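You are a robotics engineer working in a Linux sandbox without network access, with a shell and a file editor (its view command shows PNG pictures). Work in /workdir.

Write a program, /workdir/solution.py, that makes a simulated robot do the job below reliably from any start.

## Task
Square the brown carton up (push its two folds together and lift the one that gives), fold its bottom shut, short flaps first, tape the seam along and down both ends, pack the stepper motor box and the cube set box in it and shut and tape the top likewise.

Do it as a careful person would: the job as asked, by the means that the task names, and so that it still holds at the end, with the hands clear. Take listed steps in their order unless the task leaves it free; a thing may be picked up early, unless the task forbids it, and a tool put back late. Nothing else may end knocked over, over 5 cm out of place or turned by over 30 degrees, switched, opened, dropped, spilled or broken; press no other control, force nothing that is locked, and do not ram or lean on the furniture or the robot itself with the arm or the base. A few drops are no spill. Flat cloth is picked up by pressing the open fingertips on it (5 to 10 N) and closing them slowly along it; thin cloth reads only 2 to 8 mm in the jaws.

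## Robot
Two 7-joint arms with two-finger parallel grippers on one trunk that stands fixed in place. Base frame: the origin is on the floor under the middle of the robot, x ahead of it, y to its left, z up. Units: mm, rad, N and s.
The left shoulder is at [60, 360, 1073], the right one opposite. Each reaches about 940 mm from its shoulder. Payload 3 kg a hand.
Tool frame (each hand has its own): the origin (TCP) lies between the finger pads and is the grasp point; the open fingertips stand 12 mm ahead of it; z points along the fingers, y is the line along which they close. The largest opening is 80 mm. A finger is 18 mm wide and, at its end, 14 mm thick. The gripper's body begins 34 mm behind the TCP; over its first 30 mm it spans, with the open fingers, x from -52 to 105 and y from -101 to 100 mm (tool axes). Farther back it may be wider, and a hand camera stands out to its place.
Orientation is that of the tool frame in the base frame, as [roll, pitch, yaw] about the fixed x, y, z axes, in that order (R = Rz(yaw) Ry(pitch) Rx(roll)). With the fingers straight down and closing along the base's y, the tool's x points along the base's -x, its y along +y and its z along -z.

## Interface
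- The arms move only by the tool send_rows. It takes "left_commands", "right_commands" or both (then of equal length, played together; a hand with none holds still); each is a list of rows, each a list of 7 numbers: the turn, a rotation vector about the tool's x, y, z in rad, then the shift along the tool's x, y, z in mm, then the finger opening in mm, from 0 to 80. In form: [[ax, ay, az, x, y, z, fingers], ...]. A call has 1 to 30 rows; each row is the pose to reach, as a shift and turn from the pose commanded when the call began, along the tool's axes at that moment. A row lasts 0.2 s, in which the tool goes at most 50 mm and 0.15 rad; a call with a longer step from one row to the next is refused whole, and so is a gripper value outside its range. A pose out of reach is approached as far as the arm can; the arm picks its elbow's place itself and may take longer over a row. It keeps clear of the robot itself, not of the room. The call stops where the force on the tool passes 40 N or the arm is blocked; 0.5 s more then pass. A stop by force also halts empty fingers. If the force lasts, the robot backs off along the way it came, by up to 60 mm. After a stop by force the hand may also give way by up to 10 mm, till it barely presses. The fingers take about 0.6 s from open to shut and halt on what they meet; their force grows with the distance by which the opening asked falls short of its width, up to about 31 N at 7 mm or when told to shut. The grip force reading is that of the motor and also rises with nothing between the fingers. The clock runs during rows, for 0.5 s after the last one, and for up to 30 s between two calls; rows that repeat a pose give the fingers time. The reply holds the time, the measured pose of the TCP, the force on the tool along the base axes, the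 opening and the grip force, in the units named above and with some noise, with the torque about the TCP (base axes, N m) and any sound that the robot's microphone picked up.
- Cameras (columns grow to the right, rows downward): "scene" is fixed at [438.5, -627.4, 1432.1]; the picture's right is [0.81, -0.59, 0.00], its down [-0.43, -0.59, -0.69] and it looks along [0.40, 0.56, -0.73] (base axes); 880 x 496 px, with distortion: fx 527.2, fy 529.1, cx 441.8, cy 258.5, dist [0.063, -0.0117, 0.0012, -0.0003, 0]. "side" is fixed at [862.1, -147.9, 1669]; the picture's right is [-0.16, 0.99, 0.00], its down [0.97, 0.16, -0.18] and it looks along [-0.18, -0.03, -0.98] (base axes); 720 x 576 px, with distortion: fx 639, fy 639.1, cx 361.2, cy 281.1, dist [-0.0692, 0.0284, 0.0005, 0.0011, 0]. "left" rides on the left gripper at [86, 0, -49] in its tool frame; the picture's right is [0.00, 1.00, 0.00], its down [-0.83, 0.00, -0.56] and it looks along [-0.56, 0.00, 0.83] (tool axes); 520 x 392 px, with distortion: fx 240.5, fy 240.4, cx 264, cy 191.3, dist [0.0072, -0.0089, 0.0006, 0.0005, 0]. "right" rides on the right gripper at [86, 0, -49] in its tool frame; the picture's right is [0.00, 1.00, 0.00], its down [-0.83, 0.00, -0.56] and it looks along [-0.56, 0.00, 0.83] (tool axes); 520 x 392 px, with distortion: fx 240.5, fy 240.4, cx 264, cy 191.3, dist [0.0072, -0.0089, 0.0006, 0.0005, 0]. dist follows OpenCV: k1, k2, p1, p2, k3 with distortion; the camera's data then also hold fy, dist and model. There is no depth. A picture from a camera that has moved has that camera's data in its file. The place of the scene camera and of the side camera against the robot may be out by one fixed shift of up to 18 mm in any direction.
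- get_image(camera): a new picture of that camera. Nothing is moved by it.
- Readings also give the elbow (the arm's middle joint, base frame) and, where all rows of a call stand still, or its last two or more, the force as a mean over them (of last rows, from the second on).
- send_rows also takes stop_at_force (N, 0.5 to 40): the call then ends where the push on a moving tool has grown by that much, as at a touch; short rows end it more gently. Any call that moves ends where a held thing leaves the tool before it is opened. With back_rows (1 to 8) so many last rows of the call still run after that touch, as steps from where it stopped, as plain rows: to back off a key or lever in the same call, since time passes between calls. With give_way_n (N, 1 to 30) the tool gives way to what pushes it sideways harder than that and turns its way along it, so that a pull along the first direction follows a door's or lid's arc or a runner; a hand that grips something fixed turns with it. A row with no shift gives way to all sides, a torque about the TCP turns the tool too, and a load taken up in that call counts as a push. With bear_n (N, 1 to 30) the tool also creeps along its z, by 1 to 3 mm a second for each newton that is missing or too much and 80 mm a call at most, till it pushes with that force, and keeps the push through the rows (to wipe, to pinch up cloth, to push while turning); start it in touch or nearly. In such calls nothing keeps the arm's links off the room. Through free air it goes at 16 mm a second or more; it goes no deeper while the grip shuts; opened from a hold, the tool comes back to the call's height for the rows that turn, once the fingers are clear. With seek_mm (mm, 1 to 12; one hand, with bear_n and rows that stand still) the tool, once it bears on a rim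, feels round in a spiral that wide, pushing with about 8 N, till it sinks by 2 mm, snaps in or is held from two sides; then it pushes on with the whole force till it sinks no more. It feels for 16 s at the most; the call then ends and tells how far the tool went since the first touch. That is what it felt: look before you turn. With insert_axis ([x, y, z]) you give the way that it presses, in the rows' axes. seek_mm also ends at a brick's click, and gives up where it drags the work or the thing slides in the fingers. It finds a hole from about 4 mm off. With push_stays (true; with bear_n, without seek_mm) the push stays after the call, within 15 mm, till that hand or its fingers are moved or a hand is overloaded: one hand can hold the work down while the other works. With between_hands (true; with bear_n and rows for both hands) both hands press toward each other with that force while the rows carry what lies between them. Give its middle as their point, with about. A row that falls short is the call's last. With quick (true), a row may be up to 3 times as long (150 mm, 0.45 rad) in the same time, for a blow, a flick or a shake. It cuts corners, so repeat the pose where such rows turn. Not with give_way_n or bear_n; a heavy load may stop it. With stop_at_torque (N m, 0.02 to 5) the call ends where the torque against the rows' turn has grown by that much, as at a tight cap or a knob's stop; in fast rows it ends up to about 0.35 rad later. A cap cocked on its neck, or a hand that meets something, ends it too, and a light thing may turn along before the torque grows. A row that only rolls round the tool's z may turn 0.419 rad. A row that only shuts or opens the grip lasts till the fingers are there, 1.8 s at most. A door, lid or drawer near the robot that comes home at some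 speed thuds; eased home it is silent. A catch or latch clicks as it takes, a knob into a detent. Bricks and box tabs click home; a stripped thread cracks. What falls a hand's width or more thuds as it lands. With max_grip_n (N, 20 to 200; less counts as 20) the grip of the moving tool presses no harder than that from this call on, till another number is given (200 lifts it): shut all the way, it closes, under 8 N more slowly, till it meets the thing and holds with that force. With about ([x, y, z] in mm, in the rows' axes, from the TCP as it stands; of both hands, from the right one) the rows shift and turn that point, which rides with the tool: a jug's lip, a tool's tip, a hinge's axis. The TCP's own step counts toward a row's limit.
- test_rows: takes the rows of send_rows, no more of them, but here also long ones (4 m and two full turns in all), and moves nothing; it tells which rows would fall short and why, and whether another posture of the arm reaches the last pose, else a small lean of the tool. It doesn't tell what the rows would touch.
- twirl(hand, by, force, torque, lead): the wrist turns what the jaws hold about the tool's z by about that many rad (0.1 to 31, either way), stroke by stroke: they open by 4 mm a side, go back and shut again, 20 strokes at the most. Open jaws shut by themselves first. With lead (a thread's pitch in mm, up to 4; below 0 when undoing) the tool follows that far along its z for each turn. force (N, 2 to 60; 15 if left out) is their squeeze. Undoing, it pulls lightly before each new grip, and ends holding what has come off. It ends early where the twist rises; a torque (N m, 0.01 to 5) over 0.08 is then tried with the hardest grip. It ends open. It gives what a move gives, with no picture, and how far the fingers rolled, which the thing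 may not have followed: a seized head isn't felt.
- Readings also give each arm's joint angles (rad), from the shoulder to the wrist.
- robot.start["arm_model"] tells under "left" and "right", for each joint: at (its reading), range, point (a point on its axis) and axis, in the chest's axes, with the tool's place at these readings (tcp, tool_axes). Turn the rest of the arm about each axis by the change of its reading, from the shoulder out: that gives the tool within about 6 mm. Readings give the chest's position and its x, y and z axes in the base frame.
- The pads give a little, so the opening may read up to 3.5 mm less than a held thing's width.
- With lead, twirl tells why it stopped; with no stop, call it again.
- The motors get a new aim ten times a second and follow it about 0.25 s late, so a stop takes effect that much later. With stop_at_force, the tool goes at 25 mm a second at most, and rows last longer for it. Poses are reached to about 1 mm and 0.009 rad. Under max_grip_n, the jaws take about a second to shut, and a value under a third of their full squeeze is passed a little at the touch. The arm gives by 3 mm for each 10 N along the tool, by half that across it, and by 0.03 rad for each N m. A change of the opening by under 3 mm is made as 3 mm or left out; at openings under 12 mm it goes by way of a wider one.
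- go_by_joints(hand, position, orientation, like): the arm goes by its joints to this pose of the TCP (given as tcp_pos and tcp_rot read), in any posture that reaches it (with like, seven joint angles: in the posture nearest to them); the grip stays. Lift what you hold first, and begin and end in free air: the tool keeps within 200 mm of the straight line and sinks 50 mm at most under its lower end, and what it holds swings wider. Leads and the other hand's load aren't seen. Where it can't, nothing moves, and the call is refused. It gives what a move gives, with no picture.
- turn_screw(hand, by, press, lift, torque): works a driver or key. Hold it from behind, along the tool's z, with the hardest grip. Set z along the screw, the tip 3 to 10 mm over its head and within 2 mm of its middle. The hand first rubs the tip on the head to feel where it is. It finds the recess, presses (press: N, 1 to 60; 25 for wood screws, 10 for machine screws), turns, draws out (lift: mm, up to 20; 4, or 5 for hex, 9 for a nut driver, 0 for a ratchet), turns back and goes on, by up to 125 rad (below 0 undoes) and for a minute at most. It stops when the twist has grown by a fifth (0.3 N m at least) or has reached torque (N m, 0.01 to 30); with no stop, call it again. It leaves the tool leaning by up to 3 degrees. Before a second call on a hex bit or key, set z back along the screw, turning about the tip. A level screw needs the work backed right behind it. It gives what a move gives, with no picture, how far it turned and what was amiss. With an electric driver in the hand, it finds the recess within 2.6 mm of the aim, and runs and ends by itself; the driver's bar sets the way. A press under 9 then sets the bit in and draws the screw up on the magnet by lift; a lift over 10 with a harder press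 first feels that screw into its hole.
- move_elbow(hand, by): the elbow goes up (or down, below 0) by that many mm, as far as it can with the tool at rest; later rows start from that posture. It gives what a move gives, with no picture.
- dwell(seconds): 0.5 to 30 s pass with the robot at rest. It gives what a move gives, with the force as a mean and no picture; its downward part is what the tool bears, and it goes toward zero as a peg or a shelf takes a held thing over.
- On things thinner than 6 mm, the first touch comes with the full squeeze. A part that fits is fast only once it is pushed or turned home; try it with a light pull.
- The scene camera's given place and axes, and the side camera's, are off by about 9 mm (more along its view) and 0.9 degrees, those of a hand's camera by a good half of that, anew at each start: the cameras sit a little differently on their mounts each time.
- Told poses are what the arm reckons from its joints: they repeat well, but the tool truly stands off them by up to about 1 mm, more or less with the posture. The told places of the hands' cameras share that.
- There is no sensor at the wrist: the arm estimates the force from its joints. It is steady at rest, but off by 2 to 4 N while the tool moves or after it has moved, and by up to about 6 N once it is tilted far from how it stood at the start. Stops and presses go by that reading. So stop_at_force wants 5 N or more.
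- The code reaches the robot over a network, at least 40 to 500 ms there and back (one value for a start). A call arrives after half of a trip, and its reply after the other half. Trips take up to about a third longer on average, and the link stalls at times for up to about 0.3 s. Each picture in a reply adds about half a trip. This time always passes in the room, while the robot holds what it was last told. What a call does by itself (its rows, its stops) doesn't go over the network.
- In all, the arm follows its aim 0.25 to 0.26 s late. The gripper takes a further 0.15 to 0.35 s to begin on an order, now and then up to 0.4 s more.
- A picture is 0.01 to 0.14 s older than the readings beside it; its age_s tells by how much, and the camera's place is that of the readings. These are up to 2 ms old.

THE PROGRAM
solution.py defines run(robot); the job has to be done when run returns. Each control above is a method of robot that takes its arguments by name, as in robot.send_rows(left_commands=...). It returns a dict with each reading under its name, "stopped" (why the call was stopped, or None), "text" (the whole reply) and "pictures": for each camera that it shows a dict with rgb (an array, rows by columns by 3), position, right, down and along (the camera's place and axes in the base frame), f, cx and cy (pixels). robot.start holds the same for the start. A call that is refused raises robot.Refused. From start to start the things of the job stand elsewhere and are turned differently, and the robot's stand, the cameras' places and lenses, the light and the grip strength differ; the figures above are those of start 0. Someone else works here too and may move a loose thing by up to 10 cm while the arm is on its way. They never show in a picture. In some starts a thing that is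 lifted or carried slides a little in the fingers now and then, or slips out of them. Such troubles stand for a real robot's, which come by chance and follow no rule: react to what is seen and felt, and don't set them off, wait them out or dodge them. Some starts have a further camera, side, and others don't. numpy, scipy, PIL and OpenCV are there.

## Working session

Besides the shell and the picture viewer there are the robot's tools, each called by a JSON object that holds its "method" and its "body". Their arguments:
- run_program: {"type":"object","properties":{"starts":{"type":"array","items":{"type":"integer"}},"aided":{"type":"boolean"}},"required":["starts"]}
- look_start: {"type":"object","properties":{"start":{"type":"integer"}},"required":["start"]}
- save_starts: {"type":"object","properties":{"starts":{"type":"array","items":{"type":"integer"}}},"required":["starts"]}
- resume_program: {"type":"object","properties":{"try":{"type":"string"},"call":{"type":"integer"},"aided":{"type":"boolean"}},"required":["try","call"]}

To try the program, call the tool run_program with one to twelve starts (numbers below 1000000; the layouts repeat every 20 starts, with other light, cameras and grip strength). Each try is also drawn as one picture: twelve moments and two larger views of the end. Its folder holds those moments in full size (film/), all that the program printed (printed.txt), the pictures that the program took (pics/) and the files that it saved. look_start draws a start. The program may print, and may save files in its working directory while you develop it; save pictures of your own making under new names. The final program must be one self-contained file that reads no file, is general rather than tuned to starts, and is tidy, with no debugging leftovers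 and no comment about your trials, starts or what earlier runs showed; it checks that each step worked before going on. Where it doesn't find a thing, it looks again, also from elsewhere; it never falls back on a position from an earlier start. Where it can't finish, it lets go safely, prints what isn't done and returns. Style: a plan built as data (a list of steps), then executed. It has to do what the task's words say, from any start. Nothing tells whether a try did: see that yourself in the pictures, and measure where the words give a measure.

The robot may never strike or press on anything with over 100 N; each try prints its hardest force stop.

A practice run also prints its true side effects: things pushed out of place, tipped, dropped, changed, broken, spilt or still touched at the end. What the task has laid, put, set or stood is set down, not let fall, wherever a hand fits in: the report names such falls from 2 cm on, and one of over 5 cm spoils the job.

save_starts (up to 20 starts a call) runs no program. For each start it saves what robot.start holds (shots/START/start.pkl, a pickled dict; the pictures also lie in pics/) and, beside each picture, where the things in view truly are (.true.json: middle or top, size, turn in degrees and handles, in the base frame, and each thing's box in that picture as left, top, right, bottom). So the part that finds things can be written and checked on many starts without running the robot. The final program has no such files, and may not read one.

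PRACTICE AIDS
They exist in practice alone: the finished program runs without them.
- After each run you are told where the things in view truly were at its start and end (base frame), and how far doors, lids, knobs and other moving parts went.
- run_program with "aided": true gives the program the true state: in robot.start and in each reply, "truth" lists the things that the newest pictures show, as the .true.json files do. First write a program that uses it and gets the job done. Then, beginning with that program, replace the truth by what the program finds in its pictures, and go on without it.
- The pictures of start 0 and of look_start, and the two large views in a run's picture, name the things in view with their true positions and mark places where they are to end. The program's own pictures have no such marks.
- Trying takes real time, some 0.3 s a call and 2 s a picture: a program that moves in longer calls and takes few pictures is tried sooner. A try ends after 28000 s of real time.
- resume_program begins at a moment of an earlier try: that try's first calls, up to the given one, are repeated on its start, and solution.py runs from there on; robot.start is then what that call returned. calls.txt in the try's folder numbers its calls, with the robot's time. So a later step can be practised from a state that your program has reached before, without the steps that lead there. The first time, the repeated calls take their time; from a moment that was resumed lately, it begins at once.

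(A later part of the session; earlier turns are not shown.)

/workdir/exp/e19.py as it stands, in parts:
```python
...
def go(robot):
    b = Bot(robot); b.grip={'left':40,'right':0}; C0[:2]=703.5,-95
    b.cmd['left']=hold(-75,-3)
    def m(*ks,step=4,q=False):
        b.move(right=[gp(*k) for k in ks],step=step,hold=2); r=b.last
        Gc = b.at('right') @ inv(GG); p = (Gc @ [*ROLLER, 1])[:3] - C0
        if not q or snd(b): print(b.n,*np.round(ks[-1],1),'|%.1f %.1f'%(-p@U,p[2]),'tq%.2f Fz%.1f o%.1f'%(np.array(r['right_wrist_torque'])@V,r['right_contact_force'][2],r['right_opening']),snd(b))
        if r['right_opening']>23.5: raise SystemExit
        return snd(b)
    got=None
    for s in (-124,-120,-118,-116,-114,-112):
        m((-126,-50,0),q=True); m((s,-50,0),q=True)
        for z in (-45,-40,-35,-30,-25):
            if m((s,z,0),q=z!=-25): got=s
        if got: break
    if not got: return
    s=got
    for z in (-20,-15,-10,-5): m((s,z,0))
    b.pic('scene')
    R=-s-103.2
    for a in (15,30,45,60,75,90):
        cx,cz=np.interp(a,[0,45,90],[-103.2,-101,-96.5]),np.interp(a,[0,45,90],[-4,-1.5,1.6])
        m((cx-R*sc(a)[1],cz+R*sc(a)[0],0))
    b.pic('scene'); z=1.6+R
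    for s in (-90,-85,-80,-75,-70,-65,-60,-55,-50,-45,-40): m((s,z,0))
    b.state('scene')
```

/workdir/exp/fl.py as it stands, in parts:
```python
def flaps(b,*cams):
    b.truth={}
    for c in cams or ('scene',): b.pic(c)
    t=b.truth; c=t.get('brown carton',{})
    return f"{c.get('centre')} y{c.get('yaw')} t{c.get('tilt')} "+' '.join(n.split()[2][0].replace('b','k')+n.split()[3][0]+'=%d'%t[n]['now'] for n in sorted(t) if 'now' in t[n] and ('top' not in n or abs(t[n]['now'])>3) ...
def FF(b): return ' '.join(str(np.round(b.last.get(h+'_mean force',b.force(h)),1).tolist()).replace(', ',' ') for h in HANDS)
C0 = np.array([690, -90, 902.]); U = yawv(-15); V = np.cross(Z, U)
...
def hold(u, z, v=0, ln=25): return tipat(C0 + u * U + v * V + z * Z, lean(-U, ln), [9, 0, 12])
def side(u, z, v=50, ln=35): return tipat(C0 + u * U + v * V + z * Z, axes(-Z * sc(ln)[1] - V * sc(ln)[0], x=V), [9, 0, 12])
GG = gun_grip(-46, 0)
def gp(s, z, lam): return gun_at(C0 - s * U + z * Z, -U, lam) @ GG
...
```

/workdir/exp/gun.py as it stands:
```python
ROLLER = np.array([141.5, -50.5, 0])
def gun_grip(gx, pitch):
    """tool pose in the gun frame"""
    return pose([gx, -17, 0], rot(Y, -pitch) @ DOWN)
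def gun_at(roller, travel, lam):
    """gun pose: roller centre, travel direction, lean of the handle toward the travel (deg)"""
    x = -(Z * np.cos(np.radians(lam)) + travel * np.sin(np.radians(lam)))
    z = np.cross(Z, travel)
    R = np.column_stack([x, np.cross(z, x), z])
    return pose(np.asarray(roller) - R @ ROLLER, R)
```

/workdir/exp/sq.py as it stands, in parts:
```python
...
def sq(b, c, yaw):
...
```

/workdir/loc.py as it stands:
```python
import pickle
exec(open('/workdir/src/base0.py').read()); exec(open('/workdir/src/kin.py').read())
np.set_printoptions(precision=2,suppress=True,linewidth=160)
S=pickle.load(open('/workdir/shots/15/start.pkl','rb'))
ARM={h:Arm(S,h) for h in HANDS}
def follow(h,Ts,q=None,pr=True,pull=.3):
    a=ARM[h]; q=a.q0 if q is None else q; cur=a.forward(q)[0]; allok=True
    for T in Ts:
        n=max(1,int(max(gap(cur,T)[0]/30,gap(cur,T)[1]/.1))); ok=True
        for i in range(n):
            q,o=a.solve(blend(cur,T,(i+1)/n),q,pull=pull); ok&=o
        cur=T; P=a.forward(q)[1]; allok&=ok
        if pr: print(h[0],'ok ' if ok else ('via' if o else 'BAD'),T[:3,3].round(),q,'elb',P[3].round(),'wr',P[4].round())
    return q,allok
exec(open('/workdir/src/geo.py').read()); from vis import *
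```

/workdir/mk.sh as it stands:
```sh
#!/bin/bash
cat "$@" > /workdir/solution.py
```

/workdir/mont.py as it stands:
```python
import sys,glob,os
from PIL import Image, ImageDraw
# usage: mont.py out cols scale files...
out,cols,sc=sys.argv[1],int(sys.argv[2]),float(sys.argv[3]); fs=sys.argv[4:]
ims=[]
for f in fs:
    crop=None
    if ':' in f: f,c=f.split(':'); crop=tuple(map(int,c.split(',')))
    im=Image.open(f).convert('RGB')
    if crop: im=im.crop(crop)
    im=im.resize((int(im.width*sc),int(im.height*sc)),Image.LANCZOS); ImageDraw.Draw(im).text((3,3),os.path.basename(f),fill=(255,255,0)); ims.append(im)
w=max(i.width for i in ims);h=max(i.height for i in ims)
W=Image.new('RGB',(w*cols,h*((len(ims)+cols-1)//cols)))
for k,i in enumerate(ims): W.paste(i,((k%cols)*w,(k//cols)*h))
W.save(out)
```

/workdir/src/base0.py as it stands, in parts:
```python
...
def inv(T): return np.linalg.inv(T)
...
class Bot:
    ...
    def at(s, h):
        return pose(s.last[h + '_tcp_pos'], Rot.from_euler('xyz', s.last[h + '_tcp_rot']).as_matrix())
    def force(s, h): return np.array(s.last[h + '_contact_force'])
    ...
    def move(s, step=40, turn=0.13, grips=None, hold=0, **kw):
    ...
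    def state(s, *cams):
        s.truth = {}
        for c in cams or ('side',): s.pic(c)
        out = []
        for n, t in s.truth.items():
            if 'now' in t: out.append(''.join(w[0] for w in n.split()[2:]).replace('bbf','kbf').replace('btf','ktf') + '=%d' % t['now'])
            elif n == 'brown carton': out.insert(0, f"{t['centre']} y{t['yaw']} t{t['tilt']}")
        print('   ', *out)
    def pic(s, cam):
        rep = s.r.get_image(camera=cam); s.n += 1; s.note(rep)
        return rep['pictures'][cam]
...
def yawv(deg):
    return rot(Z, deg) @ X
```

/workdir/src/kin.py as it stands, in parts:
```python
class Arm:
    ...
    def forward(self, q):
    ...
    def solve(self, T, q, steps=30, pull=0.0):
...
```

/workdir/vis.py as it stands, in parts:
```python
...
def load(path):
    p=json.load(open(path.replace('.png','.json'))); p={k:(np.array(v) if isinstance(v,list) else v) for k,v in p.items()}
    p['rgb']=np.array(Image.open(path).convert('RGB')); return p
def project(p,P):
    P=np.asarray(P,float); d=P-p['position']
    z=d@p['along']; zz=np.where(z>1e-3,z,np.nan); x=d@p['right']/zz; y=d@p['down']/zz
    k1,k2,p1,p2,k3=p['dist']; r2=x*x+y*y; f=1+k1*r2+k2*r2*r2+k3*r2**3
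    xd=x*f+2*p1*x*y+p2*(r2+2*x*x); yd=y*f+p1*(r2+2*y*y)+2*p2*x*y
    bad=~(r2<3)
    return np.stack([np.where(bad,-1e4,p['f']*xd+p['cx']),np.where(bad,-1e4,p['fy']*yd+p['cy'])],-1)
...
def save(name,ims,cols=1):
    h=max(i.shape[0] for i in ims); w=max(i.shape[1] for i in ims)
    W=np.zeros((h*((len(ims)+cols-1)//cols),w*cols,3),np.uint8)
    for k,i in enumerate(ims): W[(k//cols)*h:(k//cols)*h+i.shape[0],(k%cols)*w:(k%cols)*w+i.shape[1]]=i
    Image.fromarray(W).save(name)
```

```bash
cd /workdir; python - <<'E'
s=open('exp/e19.py').read()
s=s.replace("(-124,-120,-118,-116,-114,-112)","(-111,-110,-109,-108,-106)")
s=s[:s.index("    R=-s-103.2")]+'''    m((s,0,0)); m((s,4,0)); m((s+1,8,0)); m((s+2,11,0)); m((s+4,13,0)); m((s+7,14.5,0))
    b.pic('scene')
    m((-96,14.5,0)); m((-92,14.5,0))
    for z in (13.5,12.5,11.5,10.5): 
        if m((-91,z,0)): break
    for s in (-85,-80,-75,-70,-65,-60,-55,-50,-45,-40): m((s,z,0))
    b.state('scene')
'''
open('exp/e19.py','w').write(s)
E
./mk.sh src/base0.py exp/sq.py exp/gun.py exp/fl.py exp/e19.py
```

```text
(no output)
```

{"method": "resume_program", "body": {"try": "018_start15", "call": 74, "aided": true}}

```text
start 15: the program ran to its end; ended at 369 s after 62 calls; force stops 0; side effects: kit carton back bottom is still touched; kit carton front bottom is still touched; kit gun is still touched; picture: runs/021_start15/film.png
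truly, at the start (base frame, mm): brown carton middle [693.0, -51.0, 742.0], turned -97.0 degrees; stepper motor box middle [727.0, 267.0, 765.0], turned -92.0 degrees; brown carton inside top [653.0, -46.0, 813.0], turned -97.0 degrees; cube set box middle [880.0, 78.0, 755.0], turned 52.0 degrees; brown carton back bottom flap middle [595.0, -180.0, 751.0], turned to 0.0 degrees (shut 90.0, open 0.0); brown carton back wall middle [675.0, -190.0, 751.0], turned to 178.0 degrees (shut 90.0, open 0.0); brown carton right wall middle [672.0, -220.0, 744.0], turned to 2.0 degrees (shut 90.0, open 0.0); brown carton back top flap middle [756.0, -200.0, 751.0], turned to 0.0 degrees (shut 90.0, open 0.0); brown carton front bottom flap middle [612.0, -41.0, 742.0], turned to 0.0 degrees (shut 90.0, open 0.0); brown carton right top flap middle [749.0, -229.0, 744.0], turned to -0.0 degrees (shut 90.0, open 0.0); brown carton left bottom flap middle [619.0, -12.0, 748.0], turned to 0.0 degrees (shut 90.0, open 0.0); brown carton left wall middle [696.0, -21.0, 748.0], turned to 2.0 degrees (shut 90.0, open 0.0); brown carton front top flap middle [773.0, -61.0, 742.0], turned to 0.0 degrees (shut 90.0, open 0.0); brown carton left top flap middle [773.0, -31.0, 748.0], turned to 0.0 degrees (shut 90.0, open 0.0)
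truly, at the end (base frame, mm): brown carton middle [723.0, -25.0, 856.0], turned 166.0 degrees; stepper motor box middle [727.0, 267.0, 765.0], turned -92.0 degrees; brown carton inside top [705.0, -94.0, 896.0], turned 166.0 degrees; cube set box middle [880.0, 78.0, 755.0], turned 52.0 degrees; brown carton right bottom flap middle [639.0, -78.0, 895.0], turned to 95.9 degrees (shut 90.0, open 0.0); brown carton right wall middle [604.0, -69.0, 856.0], turned to 88.5 degrees (shut 90.0, open 0.0); red tape gun middle [792.0, -119.0, 1057.0], turned 98.0 degrees; brown carton back bottom flap middle [693.0, -129.0, 902.0], turned to 90.6 degrees (shut 90.0, open 0.0); brown carton front bottom flap middle [714.0, -59.0, 902.0], turned to 90.6 degrees (shut 90.0, open 0.0); brown carton back wall middle [684.0, -163.0, 856.0], turned to 91.5 degrees (shut 90.0, open 0.0); brown carton left bottom flap middle [768.0, -110.0, 894.0], turned to 96.0 degrees (shut 90.0, open 0.0); brown carton right top flap middle [605.0, -69.0, 779.0], turned to 0.0 degrees (shut 90.0, open 0.0); brown carton back top flap middle [684.0, -163.0, 775.0], turned to 0.7 degrees (shut 90.0, open 0.0); brown carton left wall middle [802.0, -119.0, 856.0], turned to 88.5 degrees (shut 90.0, open 0.0); brown carton left top flap middle [802.0, -119.0, 779.0], turned to 0.0 degrees (shut 90.0, open 0.0); carton leaflet middle [1095.0, -169.0, 873.0], turned -91.0 degrees
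truly, parts that move: brown carton back bottom flap turns from 90 (shut) to 0 (open) degrees: 0 at the start, 0 to 90.6 on the way, 90.6 at the end; brown carton back wall turns from 90 (shut) to 0 (open) degrees: 178 at the start, 91.3 to 178 on the way, 91.5 at the end; brown carton right wall turns from 90 (shut) to 0 (open) degrees: 2 at the start, 2 to 88.7 on the way, 88.5 at the end; brown carton back top flap turns from 90 (shut) to 0 (open) degrees: 0 at the start, 0 to 0.7 on the way, 0.7 at the end; brown carton front bottom flap turns from 90 (shut) to 0 (open) degrees: 0 at the start, 0 to 90.6 on the way, 90.6 at the end; brown carton right top flap turns from 90 (shut) to 0 (open) degrees: -0 at the start, -0 to -0 on the way, 0 at the end; brown carton left bottom flap turns from 90 (shut) to 0 (open) degrees: 0 at the start, 0 to 96.1 on the way, 96 at the end; brown carton left wall turns from 90 (shut) to 0 (open) degrees: 2 at the start, 2 to 88.7 on the way, 88.5 at the end
81 -111 -25 0 |-114.6 -25.2 tq-0.24 Fz-5.7 o21.8 
88 -110 -25 0 |-114.3 -26.0 tq-0.52 Fz-5.7 o21.8 
95 -109 -25 0 |-113.8 -25.0 tq-0.49 Fz-6.1 o21.8 
102 -108 -25 0 |-113.8 -25.9 tq-0.42 Fz-6.4 o21.8 
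106 -106 -40 0 |-113.1 -40.5 tq-0.59 Fz-4.5 o21.8 rip
109 -106 -25 0 |-112.7 -25.7 tq-0.68 Fz-8.0 o21.8 rip
110 -106 -20 0 |-112.4 -20.1 tq-0.63 Fz-8.5 o21.8 
111 -106 -15 0 |-112.3 -14.9 tq-0.50 Fz-7.4 o21.8 
112 -106 -10 0 |-112.3 -10.0 tq-0.54 Fz-8.0 o21.8 
113 -106 -5 0 |-112.2 -5.2 tq-0.61 Fz-7.9 o21.8 rip
115 -106 0 0 |-111.9 0.2 tq-0.49 Fz-5.1 o21.8 
116 -106 4 0 |-109.7 4.5 tq-0.31 Fz-3.4 o21.8 
117 -105 8 0 |-106.2 8.1 tq-0.04 Fz-4.8 o21.8 
118 -104 11 0 |-104.6 11.1 tq0.01 Fz-5.8 o21.8 
119 -102 13 0 |-102.6 13.2 tq0.04 Fz-5.1 o21.8 
120 -99.0 14.5 0.0 |-99.7 14.4 tq0.03 Fz-5.1 o21.8 
122 -96.0 14.5 0.0 |-96.7 14.8 tq0.04 Fz-5.1 o21.8 
123 -92.0 14.5 0.0 |-92.2 14.7 tq0.07 Fz-4.4 o21.8 
124 -91.0 13.5 0.0 |-91.3 14.2 tq0.09 Fz-2.3 o21.8 
125 -91.0 12.5 0.0 |-91.3 14.1 tq0.09 Fz2.2 o21.8 rip
126 -85.0 12.5 0.0 |-85.7 14.2 tq0.12 Fz2.2 o21.8 
127 -80.0 12.5 0.0 |-80.4 14.3 tq0.14 Fz3.0 o21.8 rip
128 -75.0 12.5 0.0 |-75.0 14.3 tq0.11 Fz3.2 o21.8 
129 -70.0 12.5 0.0 |-70.8 14.1 tq0.15 Fz3.3 o21.8 
130 -65.0 12.5 0.0 |-65.3 14.1 tq0.21 Fz3.2 o21.8 rip
131 -60.0 12.5 0.0 |-60.4 14.2 tq0.16 Fz2.9 o21.8 
132 -55.0 12.5 0.0 |-55.1 14.0 tq0.28 Fz2.3 o21.8 
133 -50.0 12.5 0.0 |-50.9 14.2 tq0.23 Fz1.8 o21.8 
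134 -45.0 12.5 0.0 |-45.6 14.2 tq0.24 Fz3.5 o21.8 rip
135 -40.0 12.5 0.0 |-40.8 14.1 tq0.18 Fz3.6 o21.8 
    [723.0, -25.0, 856.0] y166.0 t90 rbf=95 rw=88 kbf=90 fbf=90 bw=91 lbf=96 rtf=0 ktf=0 lw=88 ltf=0
```

```bash
cd /workdir; ls runs/021_start15/pics | grep png; cat > crop.py <<'E'
import sys
from PIL import Image
import numpy as np
ims=[]; S=int(sys.argv[1]); g=float(sys.argv[2])
for a in sys.argv[3:]:
    f,b=a.split(':'); l,t,w=map(int,b.split(','))
    ims.append(np.clip(np.array(Image.open(f).convert('RGB').crop((l,t,l+w,t+w)).resize((S,S),Image.BICUBIC))*g,0,255).astype('uint8'))
Image.fromarray(np.hstack(ims)).save('tmp/m.png')
E
f=($(ls runs/021_start15/pics/*scene.png | tail -3)); python crop.py 420 1.7 ${f[0]}:385,205,120 ${f[1]}:385,205,120 ${f[2]}:385,205,120
```

```text
098_right.png
141_scene.png
148_scene.png
163_scene.png
```

View /workdir/tmp/m.png

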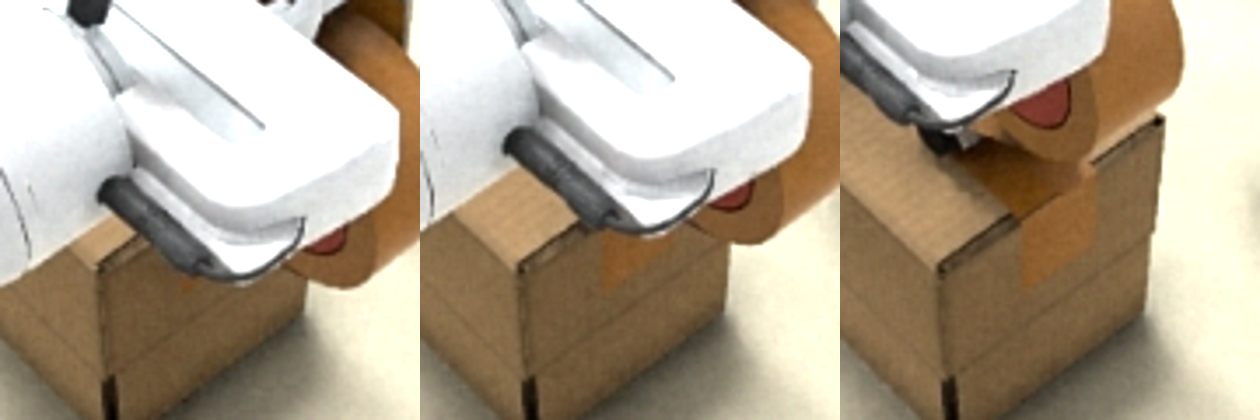

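```bash
cd /workdir
cat > exp/e20.py <<'E'
N0=136
def run(robot):
    try: go(robot)
    except SystemExit: pass
def snd(b): return ' '.join(l.replace('heard: ','') for l in b.last['text'].split('\n') if 'hear' in l)
def go(robot):
    b = Bot(robot); b.grip={'left':40,'right':0}; C0[:2]=703.5,-94
    b.cmd['left']=hold(-75,-3)
    def m(*ks,step=4,q=False):
        b.move(right=[gp(*k) for k in ks],step=step,turn=.06,hold=2); r=b.last
        Gc = b.at('right') @ inv(GG); p = (Gc @ [*ROLLER, 1])[:3] - C0
        if not q or snd(b): print(b.n,*np.round(ks[-1],1),'|%.1f %.1f'%(-p@U,p[2]),'tq%.2f Fs%.1f Fz%.1f o%.1f'%(np.array(r['right_wrist_torque'])@V,-b.force('right')@U,r['right_contact_force'][2],r['right_opening']),snd(b))
        if r['right_opening']>23.5: raise SystemExit
        return snd(b)
    m((-40,11.5,0)); m((-25,11.5,0)); m((-10,11.5,0))
    b.move(left=[hold(-75,8),hold(-85,40,10)],step=10); print(flaps(b))
    b.move(left=[side(-60,60,100,40),side(0,30,70,40),side(0,8,58,40)],step=25)
    b.move(left=side(0,-1,58,40),step=3,hold=3); print(b.n,FF(b),flaps(b))
    for s,l in ((5,10),(20,20),(35,30),(50,40),(65,50),(80,60),(92,60)): m((s,11.5,l))
    print(flaps(b,'scene'),b.q('right'))
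    for k in ((98,12,60),(104,10,70),(109,6,80),(112,0,90),(113,-8,90),(113,-20,90),(113,-35,90),(113,-50,90)): m(k)
    b.pic('scene');b.pic('right'); print(b.q('right'))
    for l in (70,55,45,35,25):
        if 'snap' in m((114,-50,l)): break
    b.pic('scene')
    for s in (120,130,145,160): m((s,-50,l))
    b.move(left=side(0,60,90,40)); print(flaps(b,'scene','left','side'))
E
./mk.sh src/base0.py exp/sq.py exp/gun.py exp/fl.py exp/e20.py
python - <<'E'
exec(open('loc.py').read())
import pickle
exec(open('exp/sq.py').read());exec(open('exp/gun.py').read());exec(open('exp/fl.py').read())
C0[:2]=703.5,-94
st={}
for h,T,q in (('left',hold(-75,-3),[0,.5,0,1.7,0,1.1,0]),('right',gp(-40,12,0),[-0.586,1.47,1.381,1.216,0.328,0.709,1.356])):
    q,ok=ARM[h].solve(T,np.array(q),steps=200,pull=.3); print(ok,q)
    st.update({h+'_tcp_pos':T[:3,3].tolist(),h+'_tcp_rot':Rot.from_matrix(T[:3,:3]).as_euler('xyz').tolist(),h+'_opening':21.8,h+'_joint angles':q.tolist()})
pickle.dump(st,open('tmp/st.pkl','wb'))
E
python -W ignore dry.py tmp/st.pkl | grep -E '#|Err|STEP'
```

```text
True [ 0.68  0.56 -0.04  1.82 -0.4   0.38  0.73]
True [-0.74  0.98  1.24  1.66  1.04  0.67  1.03]<sys>:0: UserWarning: Gimbal lock detected. Setting third angle to zero since it is not possible to uniquely determine all angles.
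```

{"method": "resume_program", "body": {"try": "021_start15", "call": 136, "aided": true}}

```text
start 15: the program ran to its end; ended at 442 s after 39 calls; force stops 0; side effects: kit gun is still touched; picture: runs/022_start15/film.png
truly, at the start (base frame, mm): brown carton middle [693.0, -51.0, 742.0], turned -97.0 degrees; stepper motor box middle [727.0, 267.0, 765.0], turned -92.0 degrees; brown carton inside top [653.0, -46.0, 813.0], turned -97.0 degrees; cube set box middle [880.0, 78.0, 755.0], turned 52.0 degrees; brown carton back bottom flap middle [595.0, -180.0, 751.0], turned to 0.0 degrees (shut 90.0, open 0.0); brown carton back wall middle [675.0, -190.0, 751.0], turned to 178.0 degrees (shut 90.0, open 0.0); brown carton right wall middle [672.0, -220.0, 744.0], turned to 2.0 degrees (shut 90.0, open 0.0); brown carton back top flap middle [756.0, -200.0, 751.0], turned to 0.0 degrees (shut 90.0, open 0.0); brown carton front bottom flap middle [612.0, -41.0, 742.0], turned to 0.0 degrees (shut 90.0, open 0.0); brown carton right top flap middle [749.0, -229.0, 744.0], turned to -0.0 degrees (shut 90.0, open 0.0); brown carton left bottom flap middle [619.0, -12.0, 748.0], turned to 0.0 degrees (shut 90.0, open 0.0); brown carton left wall middle [696.0, -21.0, 748.0], turned to 2.0 degrees (shut 90.0, open 0.0); brown carton front top flap middle [773.0, -61.0, 742.0], turned to 0.0 degrees (shut 90.0, open 0.0); brown carton left top flap middle [773.0, -31.0, 748.0], turned to 0.0 degrees (shut 90.0, open 0.0)
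truly, at the end (base frame, mm): brown carton middle [724.0, -23.0, 856.0], turned 168.0 degrees; stepper motor box middle [727.0, 267.0, 765.0], turned -92.0 degrees; brown carton inside top [708.0, -93.0, 896.0], turned 168.0 degrees; cube set box middle [880.0, 78.0, 755.0], turned 52.0 degrees; red tape gun middle [512.0, -42.0, 993.0], turned -15.0 degrees; brown carton front bottom flap middle [716.0, -58.0, 902.0], turned to 90.5 degrees (shut 90.0, open 0.0); brown carton left bottom flap middle [772.0, -107.0, 895.0], turned to 96.0 degrees (shut 90.0, open 0.0); brown carton right bottom flap middle [642.0, -79.0, 895.0], turned to 95.8 degrees (shut 90.0, open 0.0); brown carton back bottom flap middle [697.0, -128.0, 902.0], turned to 90.4 degrees (shut 90.0, open 0.0); brown carton left wall middle [806.0, -115.0, 856.0], turned to 88.5 degrees (shut 90.0, open 0.0); brown carton right wall middle [607.0, -71.0, 856.0], turned to 88.5 degrees (shut 90.0, open 0.0); brown carton back wall middle [689.0, -163.0, 856.0], turned to 91.5 degrees (shut 90.0, open 0.0); brown carton front top flap middle [724.0, -23.0, 775.0], turned to 0.1 degrees (shut 90.0, open 0.0); brown carton left top flap middle [806.0, -115.0, 779.0], turned to 0.0 degrees (shut 90.0, open 0.0); brown carton right top flap middle [607.0, -71.0, 779.0], turned to 0.0 degrees (shut 90.0, open 0.0); brown carton back top flap middle [690.0, -162.0, 775.0], turned to 1.2 degrees (shut 90.0, open 0.0)
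truly, parts that move: brown carton back bottom flap turns from 90 (shut) to 0 (open) degrees: 0 at the start, 0 to 90.6 on the way, 90.4 at the end; brown carton back wall turns from 90 (shut) to 0 (open) degrees: 178 at the start, 91.3 to 178 on the way, 91.5 at the end; brown carton right wall turns from 90 (shut) to 0 (open) degrees: 2 at the start, 2 to 88.7 on the way, 88.5 at the end; brown carton back top flap turns from 90 (shut) to 0 (open) degrees: 0 at the start, 0 to 1.2 on the way, 1.2 at the end; brown carton front bottom flap turns from 90 (shut) to 0 (open) degrees: 0 at the start, 0 to 90.6 on the way, 90.5 at the end; brown carton right top flap turns from 90 (shut) to 0 (open) degrees: -0 at the start, -0 to -0 on the way, 0 at the end; brown carton left bottom flap turns from 90 (shut) to 0 (open) degrees: 0 at the start, 0 to 96.1 on the way, 96 at the end; brown carton left wall turns from 90 (shut) to 0 (open) degrees: 2 at the start, 2 to 88.7 on the way, 88.5 at the end
137 -40.0 11.5 0.0 |-39.5 14.0 tq0.21 Fs-3.0 Fz7.9 o21.8 
138 -25.0 11.5 0.0 |-25.0 14.0 tq0.17 Fs-3.3 Fz8.0 o21.8 rip
139 -10.0 11.5 0.0 |-10.0 14.1 tq0.17 Fs-3.9 Fz10.0 o21.8 rip
[723.0, -25.0, 856.0] y166.0 t90 kb=90 fb=90 lb=96 lw=88 rb=95 rw=88
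143 [3.2 0.4 1.3] [3.2 2.2 9.5] [723.0, -25.0, 856.0] y166.0 t90 kb=90 fb=90 lb=96 lw=88 rb=95 rw=88
145 5.0 11.5 10.0 |2.2 14.0 tq-0.29 Fs-4.0 Fz9.5 o21.8 rip
146 20.0 11.5 20.0 |15.7 13.6 tq-0.37 Fs-1.7 Fz6.7 o21.8 
147 35.0 11.5 30.0 |31.2 13.3 tq-0.56 Fs-3.3 Fz6.2 o21.8 rip
148 50.0 11.5 40.0 |46.4 13.1 tq-0.51 Fs-0.6 Fz5.1 o21.8 rip
149 65.0 11.5 50.0 |63.3 12.7 tq-0.30 Fs0.1 Fz1.7 o21.8 rip
150 80.0 11.5 60.0 |79.1 12.2 tq-0.25 Fs-1.1 Fz1.9 o21.8 rip
151 92.0 11.5 60.0 |90.5 12.1 tq-0.23 Fs-1.6 Fz1.7 o21.8 rip
[723.0, -25.0, 856.0] y166.0 t90 kb=90 fb=90 lb=96 lw=88 rb=95 rw=88 [-1.077  1.642  1.466  2.717 -0.065 -0.335  0.445]
153 98 12 60 |96.8 12.3 tq-0.53 Fs-0.6 Fz3.0 o21.8 
154 104 10 70 |103.3 10.3 tq-0.48 Fs-2.2 Fz0.4 o22.2 
155 109 6 80 |111.0 3.2 tq-0.16 Fs4.1 Fz2.3 o22.2 
156 112 0 90 |112.3 0.7 tq-0.60 Fs1.9 Fz2.5 o22.2 
157 113 -8 90 |113.4 -14.5 tq0.49 Fs1.1 Fz-4.1 o22.2 rip
158 113 -20 90 |113.6 -23.7 tq0.56 Fs2.6 Fz-1.5 o22.2 
159 113 -35 90 |113.5 -37.8 tq0.41 Fs4.1 Fz-3.4 o22.2 
160 113 -50 90 |113.5 -52.7 tq0.38 Fs3.2 Fz-2.5 o22.2 
[-0.937  1.73   0.892  2.581 -1.052 -0.494  0.428]
163 114 -50 70 |113.2 -50.9 tq0.30 Fs1.5 Fz-4.7 o22.2 
164 114 -50 55 |112.7 -50.9 tq0.26 Fs0.3 Fz-5.8 o22.2 
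165 114 -50 45 |113.6 -51.7 tq0.21 Fs0.3 Fz-5.8 o22.2 
166 114 -50 35 |113.6 -52.1 tq0.37 Fs2.1 Fz-5.1 o22.2 snap
168 120 -50 35 |119.0 -52.1 tq0.22 Fs-1.2 Fz-4.2 o22.2 
169 130 -50 35 |128.8 -52.0 tq0.23 Fs-2.7 Fz-4.3 o22.2 
170 145 -50 35 |144.0 -52.2 tq0.26 Fs-1.6 Fz-5.2 o22.2 
171 160 -50 35 |158.9 -52.3 tq0.28 Fs-1.3 Fz-4.0 o22.2 
[724.0, -23.0, 856.0] y168.0 t90 kb=90 fb=90 lb=96 lw=88 rb=95 rw=88
```

```bash
cd /workdir; ls runs/022_start15/pics | grep png; f=($(ls runs/022_start15/pics/*.png | tail -3)); python mont.py tmp/m.png 3 1 ${f[0]}:200,80,620,400 ${f[1]} ${f[2]}:150,100,600,500
```

```text
165_scene.png
170_scene.png
173_scene.png
182_scene.png
191_scene.png
192_right.png
197_scene.png
203_scene.png
204_left.png
205_side.png
```

View /workdir/tmp/m.png

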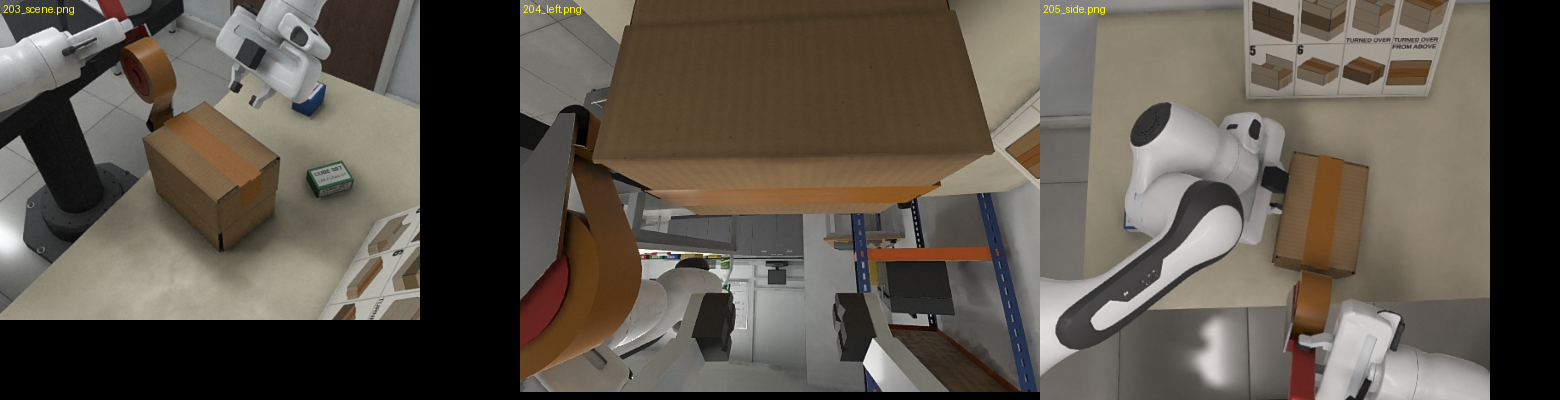

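```bash
cd /workdir
cat src/kin.py loc.py src/geo.py; python - <<'E'
import json,glob
for i in range(20):
    T={}
    for f in glob.glob(f'shots/{i}/pics/*.true.json'):
        for t in json.load(open(f))['things']: T[t['name']]=t
    g=lambda n:(T[n]['centre'][:2],T[n]['yaw']) if n in T else None
    print(i,'C',g('brown carton'),'S',g('stepper motor box'),'Q',g('cube set box'),'G',g('red tape gun'),'L',g('carton leaflet'), len(glob.glob(f'shots/{i}/pics/*side.png')))
E
```

```text
class Arm:
    """Kinematics of one arm, from the model that the robot gives."""

    def __init__(self, start, hand):
        m = start['arm_model'][hand]
        chest = np.array(start['chest position'])
        self.q0 = np.array(m['at']); self.range = np.array(m['range'])
        self.points = np.array(m['point']) + chest
        self.axes = np.array([unit(a) for a in m['axis']])
        self.tool = pose(np.array(m['tcp']) + chest, Rot.from_matrix(np.array(m['tool_axes']).T).as_matrix())
        self.K = np.array([np.cross(np.eye(3), a) for a in self.axes]); self.K2 = self.K @ self.K

    def forward(self, q):
        d = (q - self.q0)[:, None, None]
        turns = np.eye(3) + np.sin(d) * self.K + (1 - np.cos(d)) * self.K2
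        R, t = np.eye(3), np.zeros(3); P, A = np.empty((7, 3)), np.empty((7, 3))
        for i in range(7):
            P[i], A[i] = R @ self.points[i] + t, R @ self.axes[i]
            R = R @ turns[i]; t = P[i] - R @ self.points[i]
        return pose(t, R) @ self.tool, P, A

    def solve(self, T, q, steps=30, pull=0.0):
        q = np.array(q, float); lo, hi = self.range.T.copy(); lo[3] = 0.8
        for _ in range(steps):
            F, P, A = self.forward(q)
            e = np.r_[(T[:3, 3] - F[:3, 3]) / 300, Rot.from_matrix(T[:3, :3] @ F[:3, :3].T).as_rotvec()]
            if np.abs(e).max() < 1e-3: break
            J = np.vstack([np.cross(A, F[:3, 3] - P).T / 300, A.T])
            free = np.ones(7)
            for _ in range(3):
                Jf = J * free; Ji = Jf.T @ np.linalg.inv(Jf @ Jf.T + 1e-3 * np.eye(6))
                dq = Ji @ e
                if pull: dq += pull * free * ((np.eye(7) - Ji @ Jf) @ (((lo + hi) / 2 - q) / (hi - lo) * 2) ** 3)
                stuck = ((q <= lo + 1e-6) & (dq < 0)) | ((q >= hi - 1e-6) & (dq > 0))
                if not stuck.any(): break
                free[stuck] = 0
            q = np.clip(q + dq * min(1, 0.3 / (np.abs(dq).max() + 1e-9)), lo, hi)
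        return q, np.abs(e).max() < 5e-3
import pickle
exec(open('/workdir/src/base0.py').read()); exec(open('/workdir/src/kin.py').read())
np.set_printoptions(precision=2,suppress=True,linewidth=160)
S=pickle.load(open('/workdir/shots/15/start.pkl','rb'))
ARM={h:Arm(S,h) for h in HANDS}
def follow(h,Ts,q=None,pr=True,pull=.3):
    a=ARM[h]; q=a.q0 if q is None else q; cur=a.forward(q)[0]; allok=True
    for T in Ts:
        n=max(1,int(max(gap(cur,T)[0]/30,gap(cur,T)[1]/.1))); ok=True
        for i in range(n):
            q,o=a.solve(blend(cur,T,(i+1)/n),q,pull=pull); ok&=o
        cur=T; P=a.forward(q)[1]; allok&=ok
        if pr: print(h[0],'ok ' if ok else ('via' if o else 'BAD'),T[:3,3].round(),q,'elb',P[3].round(),'wr',P[4].round())
    return q,allok
exec(open('/workdir/src/geo.py').read()); from vis import *
# offline clearance model: boxes as (pose, half sizes)
def bx(x0,x1,y0,y1,z0,z1): return pose([(x0+x1)/2,(y0+y1)/2,(z0+z1)/2]), np.abs([(x1-x0)/2,(y1-y0)/2,(z1-z0)/2])
def hand_boxes(o):
    B={}
    for s in (1,-1):
        h=o/2
        B[f'tip{s}']=bx(-9,9,s*h,s*(h+14),-8,12); B[f'mid{s}']=bx(-9.5,9.5,s*(h+2),s*(h+19),-20,-8); B[f'root{s}']=bx(-10.5,10.5,s*(h+2),s*(h+26),-36,-20)
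    B['face']=bx(-20,20,-101,101,-60,-35); B['body']=bx(-27,27,-101,101,-100,-60)
    B['plug']=bx(-52,-20,-15,15,-85,-45); B['cam']=bx(73,106,-17,17,-84,-47); B['rod']=bx(20,75,-8,8,-85,-62)
    B['link7']=bx(-44,44,-44,44,-250,-100)
    return B
def place(T,B): return {k:(T@P,h) for k,(P,h) in B.items()}
_S={}
def samples(h,sp=6):
    key=tuple(np.round(h,1))
    if key not in _S:
        g=[np.linspace(-a,a,max(2,int(2*a/sp)+1)) for a in h]; P=np.stack(np.meshgrid(*g,indexing='ij'),-1).reshape(-1,3)
        _S[key]=P[(np.abs(np.abs(P)-h)<1e-6).sum(1)>=2]
    return _S[key]
def sdf(P,box):
    T,h=box; q=np.abs((P-T[:3,3])@T[:3,:3])-h
def dist(a,b):
    if np.linalg.norm(a[0][:3,3]-b[0][:3,3])-np.linalg.norm(a[1])-np.linalg.norm(b[1])>30: return 30
    return min(sdf(samples(u[1],3)@u[0][:3,:3].T+u[0][:3,3],v).min() for u,v in ((a,b),(b,a)))
def near(A,B,lim=6,skip=()):
    out={}
    for i,a in A.items():
        for j,b in B.items():
            if any(i.startswith(u) and j.startswith(v) for u,v in skip): continue
            d=dist(a,b)
            if d<lim: k=(i.rstrip('-1'),j); out[k]=min(out.get(k,99),round(float(d),1))
    return ' '.join(f'{i}/{j}:{d}' for (i,j),d in out.items())
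def carton_boxes(F,ang):
    """F: frame at the middle of the long flaps' hinge plane, x along the seam; ang: flap angles S+ S- L+ L-"""
    B={}
    for s,n in ((1,'+'),(-1,'-')):
        B['wS'+n]=bx(s*100,s*103.2,-70,70,-88,-4); B['wL'+n]=bx(-100,100,s*70,s*73.2,-91,0)
        P,h=bx(s*100,s*103.2,-66.5,66.5,-4,66.5); B['S'+n]=(about([s*100,0,-4],-s*Y,ang['S'+n])@P,h)
        P,h=bx(-96.5,96.5,s*70,s*73.2,0,70.5); B['L'+n]=(about([0,s*70,0],s*X,ang['L'+n])@P,h)
    return place(F,B)
def draw(im,p,B,col=(255,0,0)):
    for T,h in B.values():
        C=np.array([[i,j,k] for i in(-1,1) for j in(-1,1) for k in(-1,1)]); uv=project(p,(C*h)@T[:3,:3].T+T[:3,3])
        for a in range(8):
            for b in range(a):
                if (C[a]!=C[b]).sum()==1 and uv[[a,b]].min()>-5e3: cv2.line(im,tuple(map(int,uv[a]*4)),tuple(map(int,uv[b]*4)),col,1,cv2.LINE_AA,2)
    return im
0 C ([774.0, -180.0], -122.0) S ([830.0, -15.0], 98.0) Q ([712.0, 58.0], 45.0) G None L None 1
1 C ([758.0, -189.0], -104.0) S ([805.0, -9.0], 178.0) Q ([835.0, 150.0], 9.0) G None L None 1
2 C ([746.0, -30.0], 93.0) S ([495.0, 16.0], 171.0) Q ([430.0, 235.0], -102.0) G None L ([772.0, 395.0], 1.0) 1
3 C ([709.0, -204.0], -66.0) S ([837.0, 6.0], -178.0) Q ([739.0, -8.0], -96.0) G None L None 1
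4 C ([761.0, -119.0], -106.0) S ([909.0, 163.0], 34.0) Q ([679.0, 76.0], -87.0) G ([804.0, -451.0], 4.0) L None 1
5 C ([723.0, -180.0], -98.0) S ([770.0, -10.0], 113.0) Q ([680.0, 98.0], 0.0) G None L None 1
6 C ([767.0, -137.0], -105.0) S ([932.0, 153.0], 69.0) Q ([739.0, 56.0], 32.0) G None L None 1
7 C ([757.0, -136.0], -91.0) S ([874.0, 112.0], 76.0) Q ([721.0, 61.0], 60.0) G ([827.0, -550.0], 20.0) L None 1
8 C None S ([889.0, 99.0], 68.0) Q ([817.0, 210.0], -45.0) G ([760.0, -493.0], 22.0) L None 1
9 C ([684.0, -207.0], -76.0) S ([628.0, -1.0], 151.0) Q ([816.0, 277.0], -24.0) G None L None 1
10 C ([744.0, -113.0], -119.0) S ([759.0, 201.0], 37.0) Q ([782.0, 96.0], 37.0) G None L None 1
11 C ([728.0, -37.0], -101.0) S ([777.0, 125.0], 148.0) Q ([738.0, 232.0], -112.0) G ([739.0, -426.0], 11.0) L None 1
12 C ([686.0, -72.0], -63.0) S ([896.0, -38.0], -93.0) Q ([822.0, 106.0], 92.0) G None L None 1
13 C ([782.0, -232.0], -112.0) S ([784.0, 151.0], 9.0) Q ([754.0, 25.0], -82.0) G None L None 1
14 C ([755.0, -320.0], -83.0) S ([873.0, -94.0], -151.0) Q ([748.0, -68.0], 29.0) G None L None 1
15 C ([693.0, -51.0], -97.0) S ([727.0, 267.0], -92.0) Q ([880.0, 78.0], 52.0) G None L None 1
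16 C ([710.0, -251.0], -114.0) S ([708.0, 118.0], 153.0) Q ([814.0, -73.0], 6.0) G None L None 1
17 C ([668.0, -116.0], -62.0) S ([823.0, 44.0], -159.0) Q ([776.0, 192.0], 139.0) G None L None 1
18 C ([707.0, -183.0], -89.0) S ([700.0, -24.0], -25.0) Q ([859.0, 204.0], -65.0) G None L None 1
19 C ([746.0, -254.0], -89.0) S ([733.0, -12.0], 77.0) Q ([632.0, 69.0], 104.0) G ([744.0, -586.0], 10.0) L None 1
```

```bash
cd /workdir; cat > tmp/opt.py <<'E'
exec(open('loc.py').read())
exec(open('exp/sq.py').read());exec(open('exp/gun.py').read());exec(open('exp/fl.py').read())
def best(a,T,q,it=25):
    lo,hi=a.range.T.copy(); lo[3]=.75
    q,ok=a.solve(T,q,steps=30,pull=.3)
    for _ in range(it):
        F,P,A=a.forward(q); J=np.vstack([np.cross(A,F[:3,3]-P).T/300,A.T]); n=np.linalg.svd(J)[2][-1]
        g=(np.exp(-(q-lo)*5)-np.exp(-(hi-q)*5))@n
        if abs(g)<1e-3: break
        q2,ok2=a.solve(T,q+n*np.clip(g*.5,-.08,.08),steps=6)
        if ok2: q,ok=q2,ok2
    m=np.minimum(q-lo,hi-q); return q,(m.min() if ok else -1),m.argmin()+1
def ev(x,y,yaw,z0,pitch=0,l0=0):
    global U,V,GG
    C0[:]=x,y,z0; U=yawv(yaw); V=np.cross(Z,U); GG=gun_grip(-46,pitch)
    q=np.array([-0.586,1.47,1.381,1.216,0.328,0.709,1.356]); out=[]
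    for k in ((-125,-50,l0),(-100,14,0),(-30,12,10),(40,12,10),(95,12,10),(112,10,45),(115,-5,88),(113,-50,88),(114,-50,55),(114,-50,25)):
        q,m,j=best(ARM['right'],gp(*k),q,12); out.append((m,j,k))
    return min(out)
for pitch in (0,-20,20):
  for yaw in (0,-15,-30):
    for x,y in ((690,-90),(690,-40),(720,-40)):
        print(pitch,yaw,x,y,*['%.2f q%d %s'%ev(x,y,yaw,z,pitch) for z in (902,833)])
E
time python -W ignore tmp/opt.py
```

```text
0 0 690 -90 0.08 q4 (-125, -50, 0) 0.05 q4 (-125, -50, 0)
0 0 690 -40 0.05 q4 (-125, -50, 0) -1.00 q4 (-125, -50, 0)
0 0 720 -40 -1.00 q4 (-125, -50, 0) -1.00 q4 (-125, -50, 0)
0 -15 690 -90 0.36 q4 (115, -5, 88) 0.45 q4 (115, -5, 88)
0 -15 690 -40 0.45 q4 (115, -5, 88) 0.47 q4 (-125, -50, 0)
0 -15 720 -40 0.31 q4 (-125, -50, 0) 0.25 q4 (-125, -50, 0)
0 -30 690 -90 0.20 q5 (115, -5, 88) 0.31 q5 (115, -5, 88)
0 -30 690 -40 0.13 q5 (115, -5, 88) 0.22 q5 (112, 10, 45)
0 -30 720 -40 0.16 q5 (115, -5, 88) 0.26 q5 (115, -5, 88)
-20 0 690 -90 -1.00 q4 (-125, -50, 0) -1.00 q2 (-125, -50, 0)
-20 0 690 -40 -1.00 q2 (-125, -50, 0) -1.00 q2 (-125, -50, 0)
-20 0 720 -40 -1.00 q2 (-125, -50, 0) -1.00 q2 (-125, -50, 0)
-20 -15 690 -90 0.48 q4 (-125, -50, 0) 0.40 q4 (-125, -50, 0)
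-20 -15 690 -40 0.44 q4 (-125, -50, 0) 0.35 q4 (-125, -50, 0)
-20 -15 720 -40 0.20 q4 (-125, -50, 0) 0.06 q4 (-125, -50, 0)
-20 -30 690 -90 0.57 q2 (-125, -50, 0) 0.51 q2 (-125, -50, 0)
-20 -30 690 -40 0.56 q2 (-125, -50, 0) 0.50 q2 (-125, -50, 0)
-20 -30 720 -40 0.52 q2 (-125, -50, 0) 0.46 q2 (-125, -50, 0)
20 0 690 -90 0.08 q4 (-125, -50, 0) 0.08 q4 (-125, -50, 0)
20 0 690 -40 -1.00 q4 (-125, -50, 0) -1.00 q4 (-125, -50, 0)
20 0 720 -40 -1.00 q4 (-125, -50, 0) -1.00 q4 (-125, -50, 0)
20 -15 690 -90 0.21 q5 (115, -5, 88) -1.00 q3 (113, -50, 88)
20 -15 690 -40 0.11 q5 (114, -50, 55) 0.14 q5 (114, -50, 55)
20 -15 720 -40 -1.00 q3 (113, -50, 88) 0.19 q5 (114, -50, 55)
20 -30 690 -90 -1.00 q2 (113, -50, 88) -1.00 q2 (113, -50, 88)
20 -30 690 -40 -1.00 q2 (113, -50, 88) -1.00 q2 (113, -50, 88)
20 -30 720 -40 -1.00 q2 (113, -50, 88) -1.00 q2 (113, -50, 88)
real	0m3.213s
user	0m3.125s
sys	0m0.086s
```

```bash
cd /workdir; cat vis.py; cat > tmp/ov.py <<'E'
exec(open('loc.py').read())
import json
tiles=[]
for i in range(20):
    st=pickle.load(open(f'shots/{i}/start.pkl','rb')); 
    xs=np.arange(1250,350,-3.6); ys=np.arange(700,-800,-3.6); Yg,Xg=np.meshgrid(ys,xs); P=np.stack([Xg,Yg,np.full_like(Xg,740)],-1).reshape(-1,3)
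    out=np.zeros((*Xg.shape,3),np.uint8)
    for cam in ('scene','side'):
        p=st['pictures'][cam]; uv=project(p,P).reshape(*Xg.shape,2).astype('float32')
        im=cv2.remap(p['rgb'],uv[...,0],uv[...,1],cv2.INTER_LINEAR); m=(im.sum(2)>0); out[m]=im[m]
    for x in (600,800,1000): r=int((1250-x)/3.6); out[r,::4]=(255,0,0)
    for y in (400,200,0,-200,-400,-600): c=int((700-y)/3.6); out[::4,c]=(255,0,0) if y else (255,255,0)
    cv2.putText(out,str(i),(3,18),0,.6,(255,255,0),2); tiles.append(out)
from PIL import Image
Image.fromarray(np.vstack([np.hstack(tiles[r*4:r*4+4]) for r in range(5)])).save('tmp/m.png')
E
python tmp/ov.py
```

```text
import json, numpy as np, cv2
from PIL import Image
def load(path):
    p=json.load(open(path.replace('.png','.json'))); p={k:(np.array(v) if isinstance(v,list) else v) for k,v in p.items()}
    p['rgb']=np.array(Image.open(path).convert('RGB')); return p
def project(p,P):
    P=np.asarray(P,float); d=P-p['position']
    z=d@p['along']; zz=np.where(z>1e-3,z,np.nan); x=d@p['right']/zz; y=d@p['down']/zz
    k1,k2,p1,p2,k3=p['dist']; r2=x*x+y*y; f=1+k1*r2+k2*r2*r2+k3*r2**3
    xd=x*f+2*p1*x*y+p2*(r2+2*x*x); yd=y*f+p1*(r2+2*y*y)+2*p2*x*y
    bad=~(r2<3)
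    return np.stack([np.where(bad,-1e4,p['f']*xd+p['cx']),np.where(bad,-1e4,p['fy']*yd+p['cy'])],-1)
def ray(p,uv):
    K=np.array([[p['f'],0,p['cx']],[0,p['fy'],p['cy']],[0,0,1]])
    xy=cv2.undistortPoints(np.array(uv,float).reshape(-1,1,2),K,np.array(p['dist'],float)).reshape(-1,2)
    return xy[:,:1]*p['right']+xy[:,1:]*p['down']+p['along']
def ortho(p,O,ex,ey,xr,yr,res,grid=10):
    xs=np.arange(xr[0],xr[1],res); ys=np.arange(yr[1],yr[0],-res)
    P=np.array(O,float)+xs[None,:,None]*np.array(ex)+ys[:,None,None]*np.array(ey)
    uv=project(p,P).astype(np.float32)
    im=cv2.remap(p['rgb'],uv[...,0],uv[...,1],cv2.INTER_CUBIC)
    if grid:
        ov=im.copy()
        for x in range(int(np.ceil(xr[0]/grid))*grid,int(xr[1]),grid):
            u=int((x-xr[0])/res); cv2.line(ov,(u,0),(u,im.shape[0]),(0,255,255),1)
        for y in range(int(np.ceil(yr[0]/grid))*grid,int(yr[1]),grid):
            v=int((yr[1]-y)/res); cv2.line(ov,(0,v),(im.shape[1],v),(0,255,255),1)
        im=cv2.addWeighted(im,.75,ov,.25,0)
        for x in range(int(np.ceil(xr[0]/grid/2))*grid*2,int(xr[1]),grid*2): cv2.putText(im,str(x),(int((x-xr[0])/res),12),0,.4,(0,0,255),1)
        for y in range(int(np.ceil(yr[0]/grid/2))*grid*2,int(yr[1]),grid*2): cv2.putText(im,str(y),(0,int((yr[1]-y)/res)),0,.4,(0,0,255),1)
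    return im
def save(name,ims,cols=1):
    h=max(i.shape[0] for i in ims); w=max(i.shape[1] for i in ims)
    W=np.zeros((h*((len(ims)+cols-1)//cols),w*cols,3),np.uint8)
    for k,i in enumerate(ims): W[(k//cols)*h:(k//cols)*h+i.shape[0],(k%cols)*w:(k%cols)*w+i.shape[1]]=i
    Image.fromarray(W).save(name)
```

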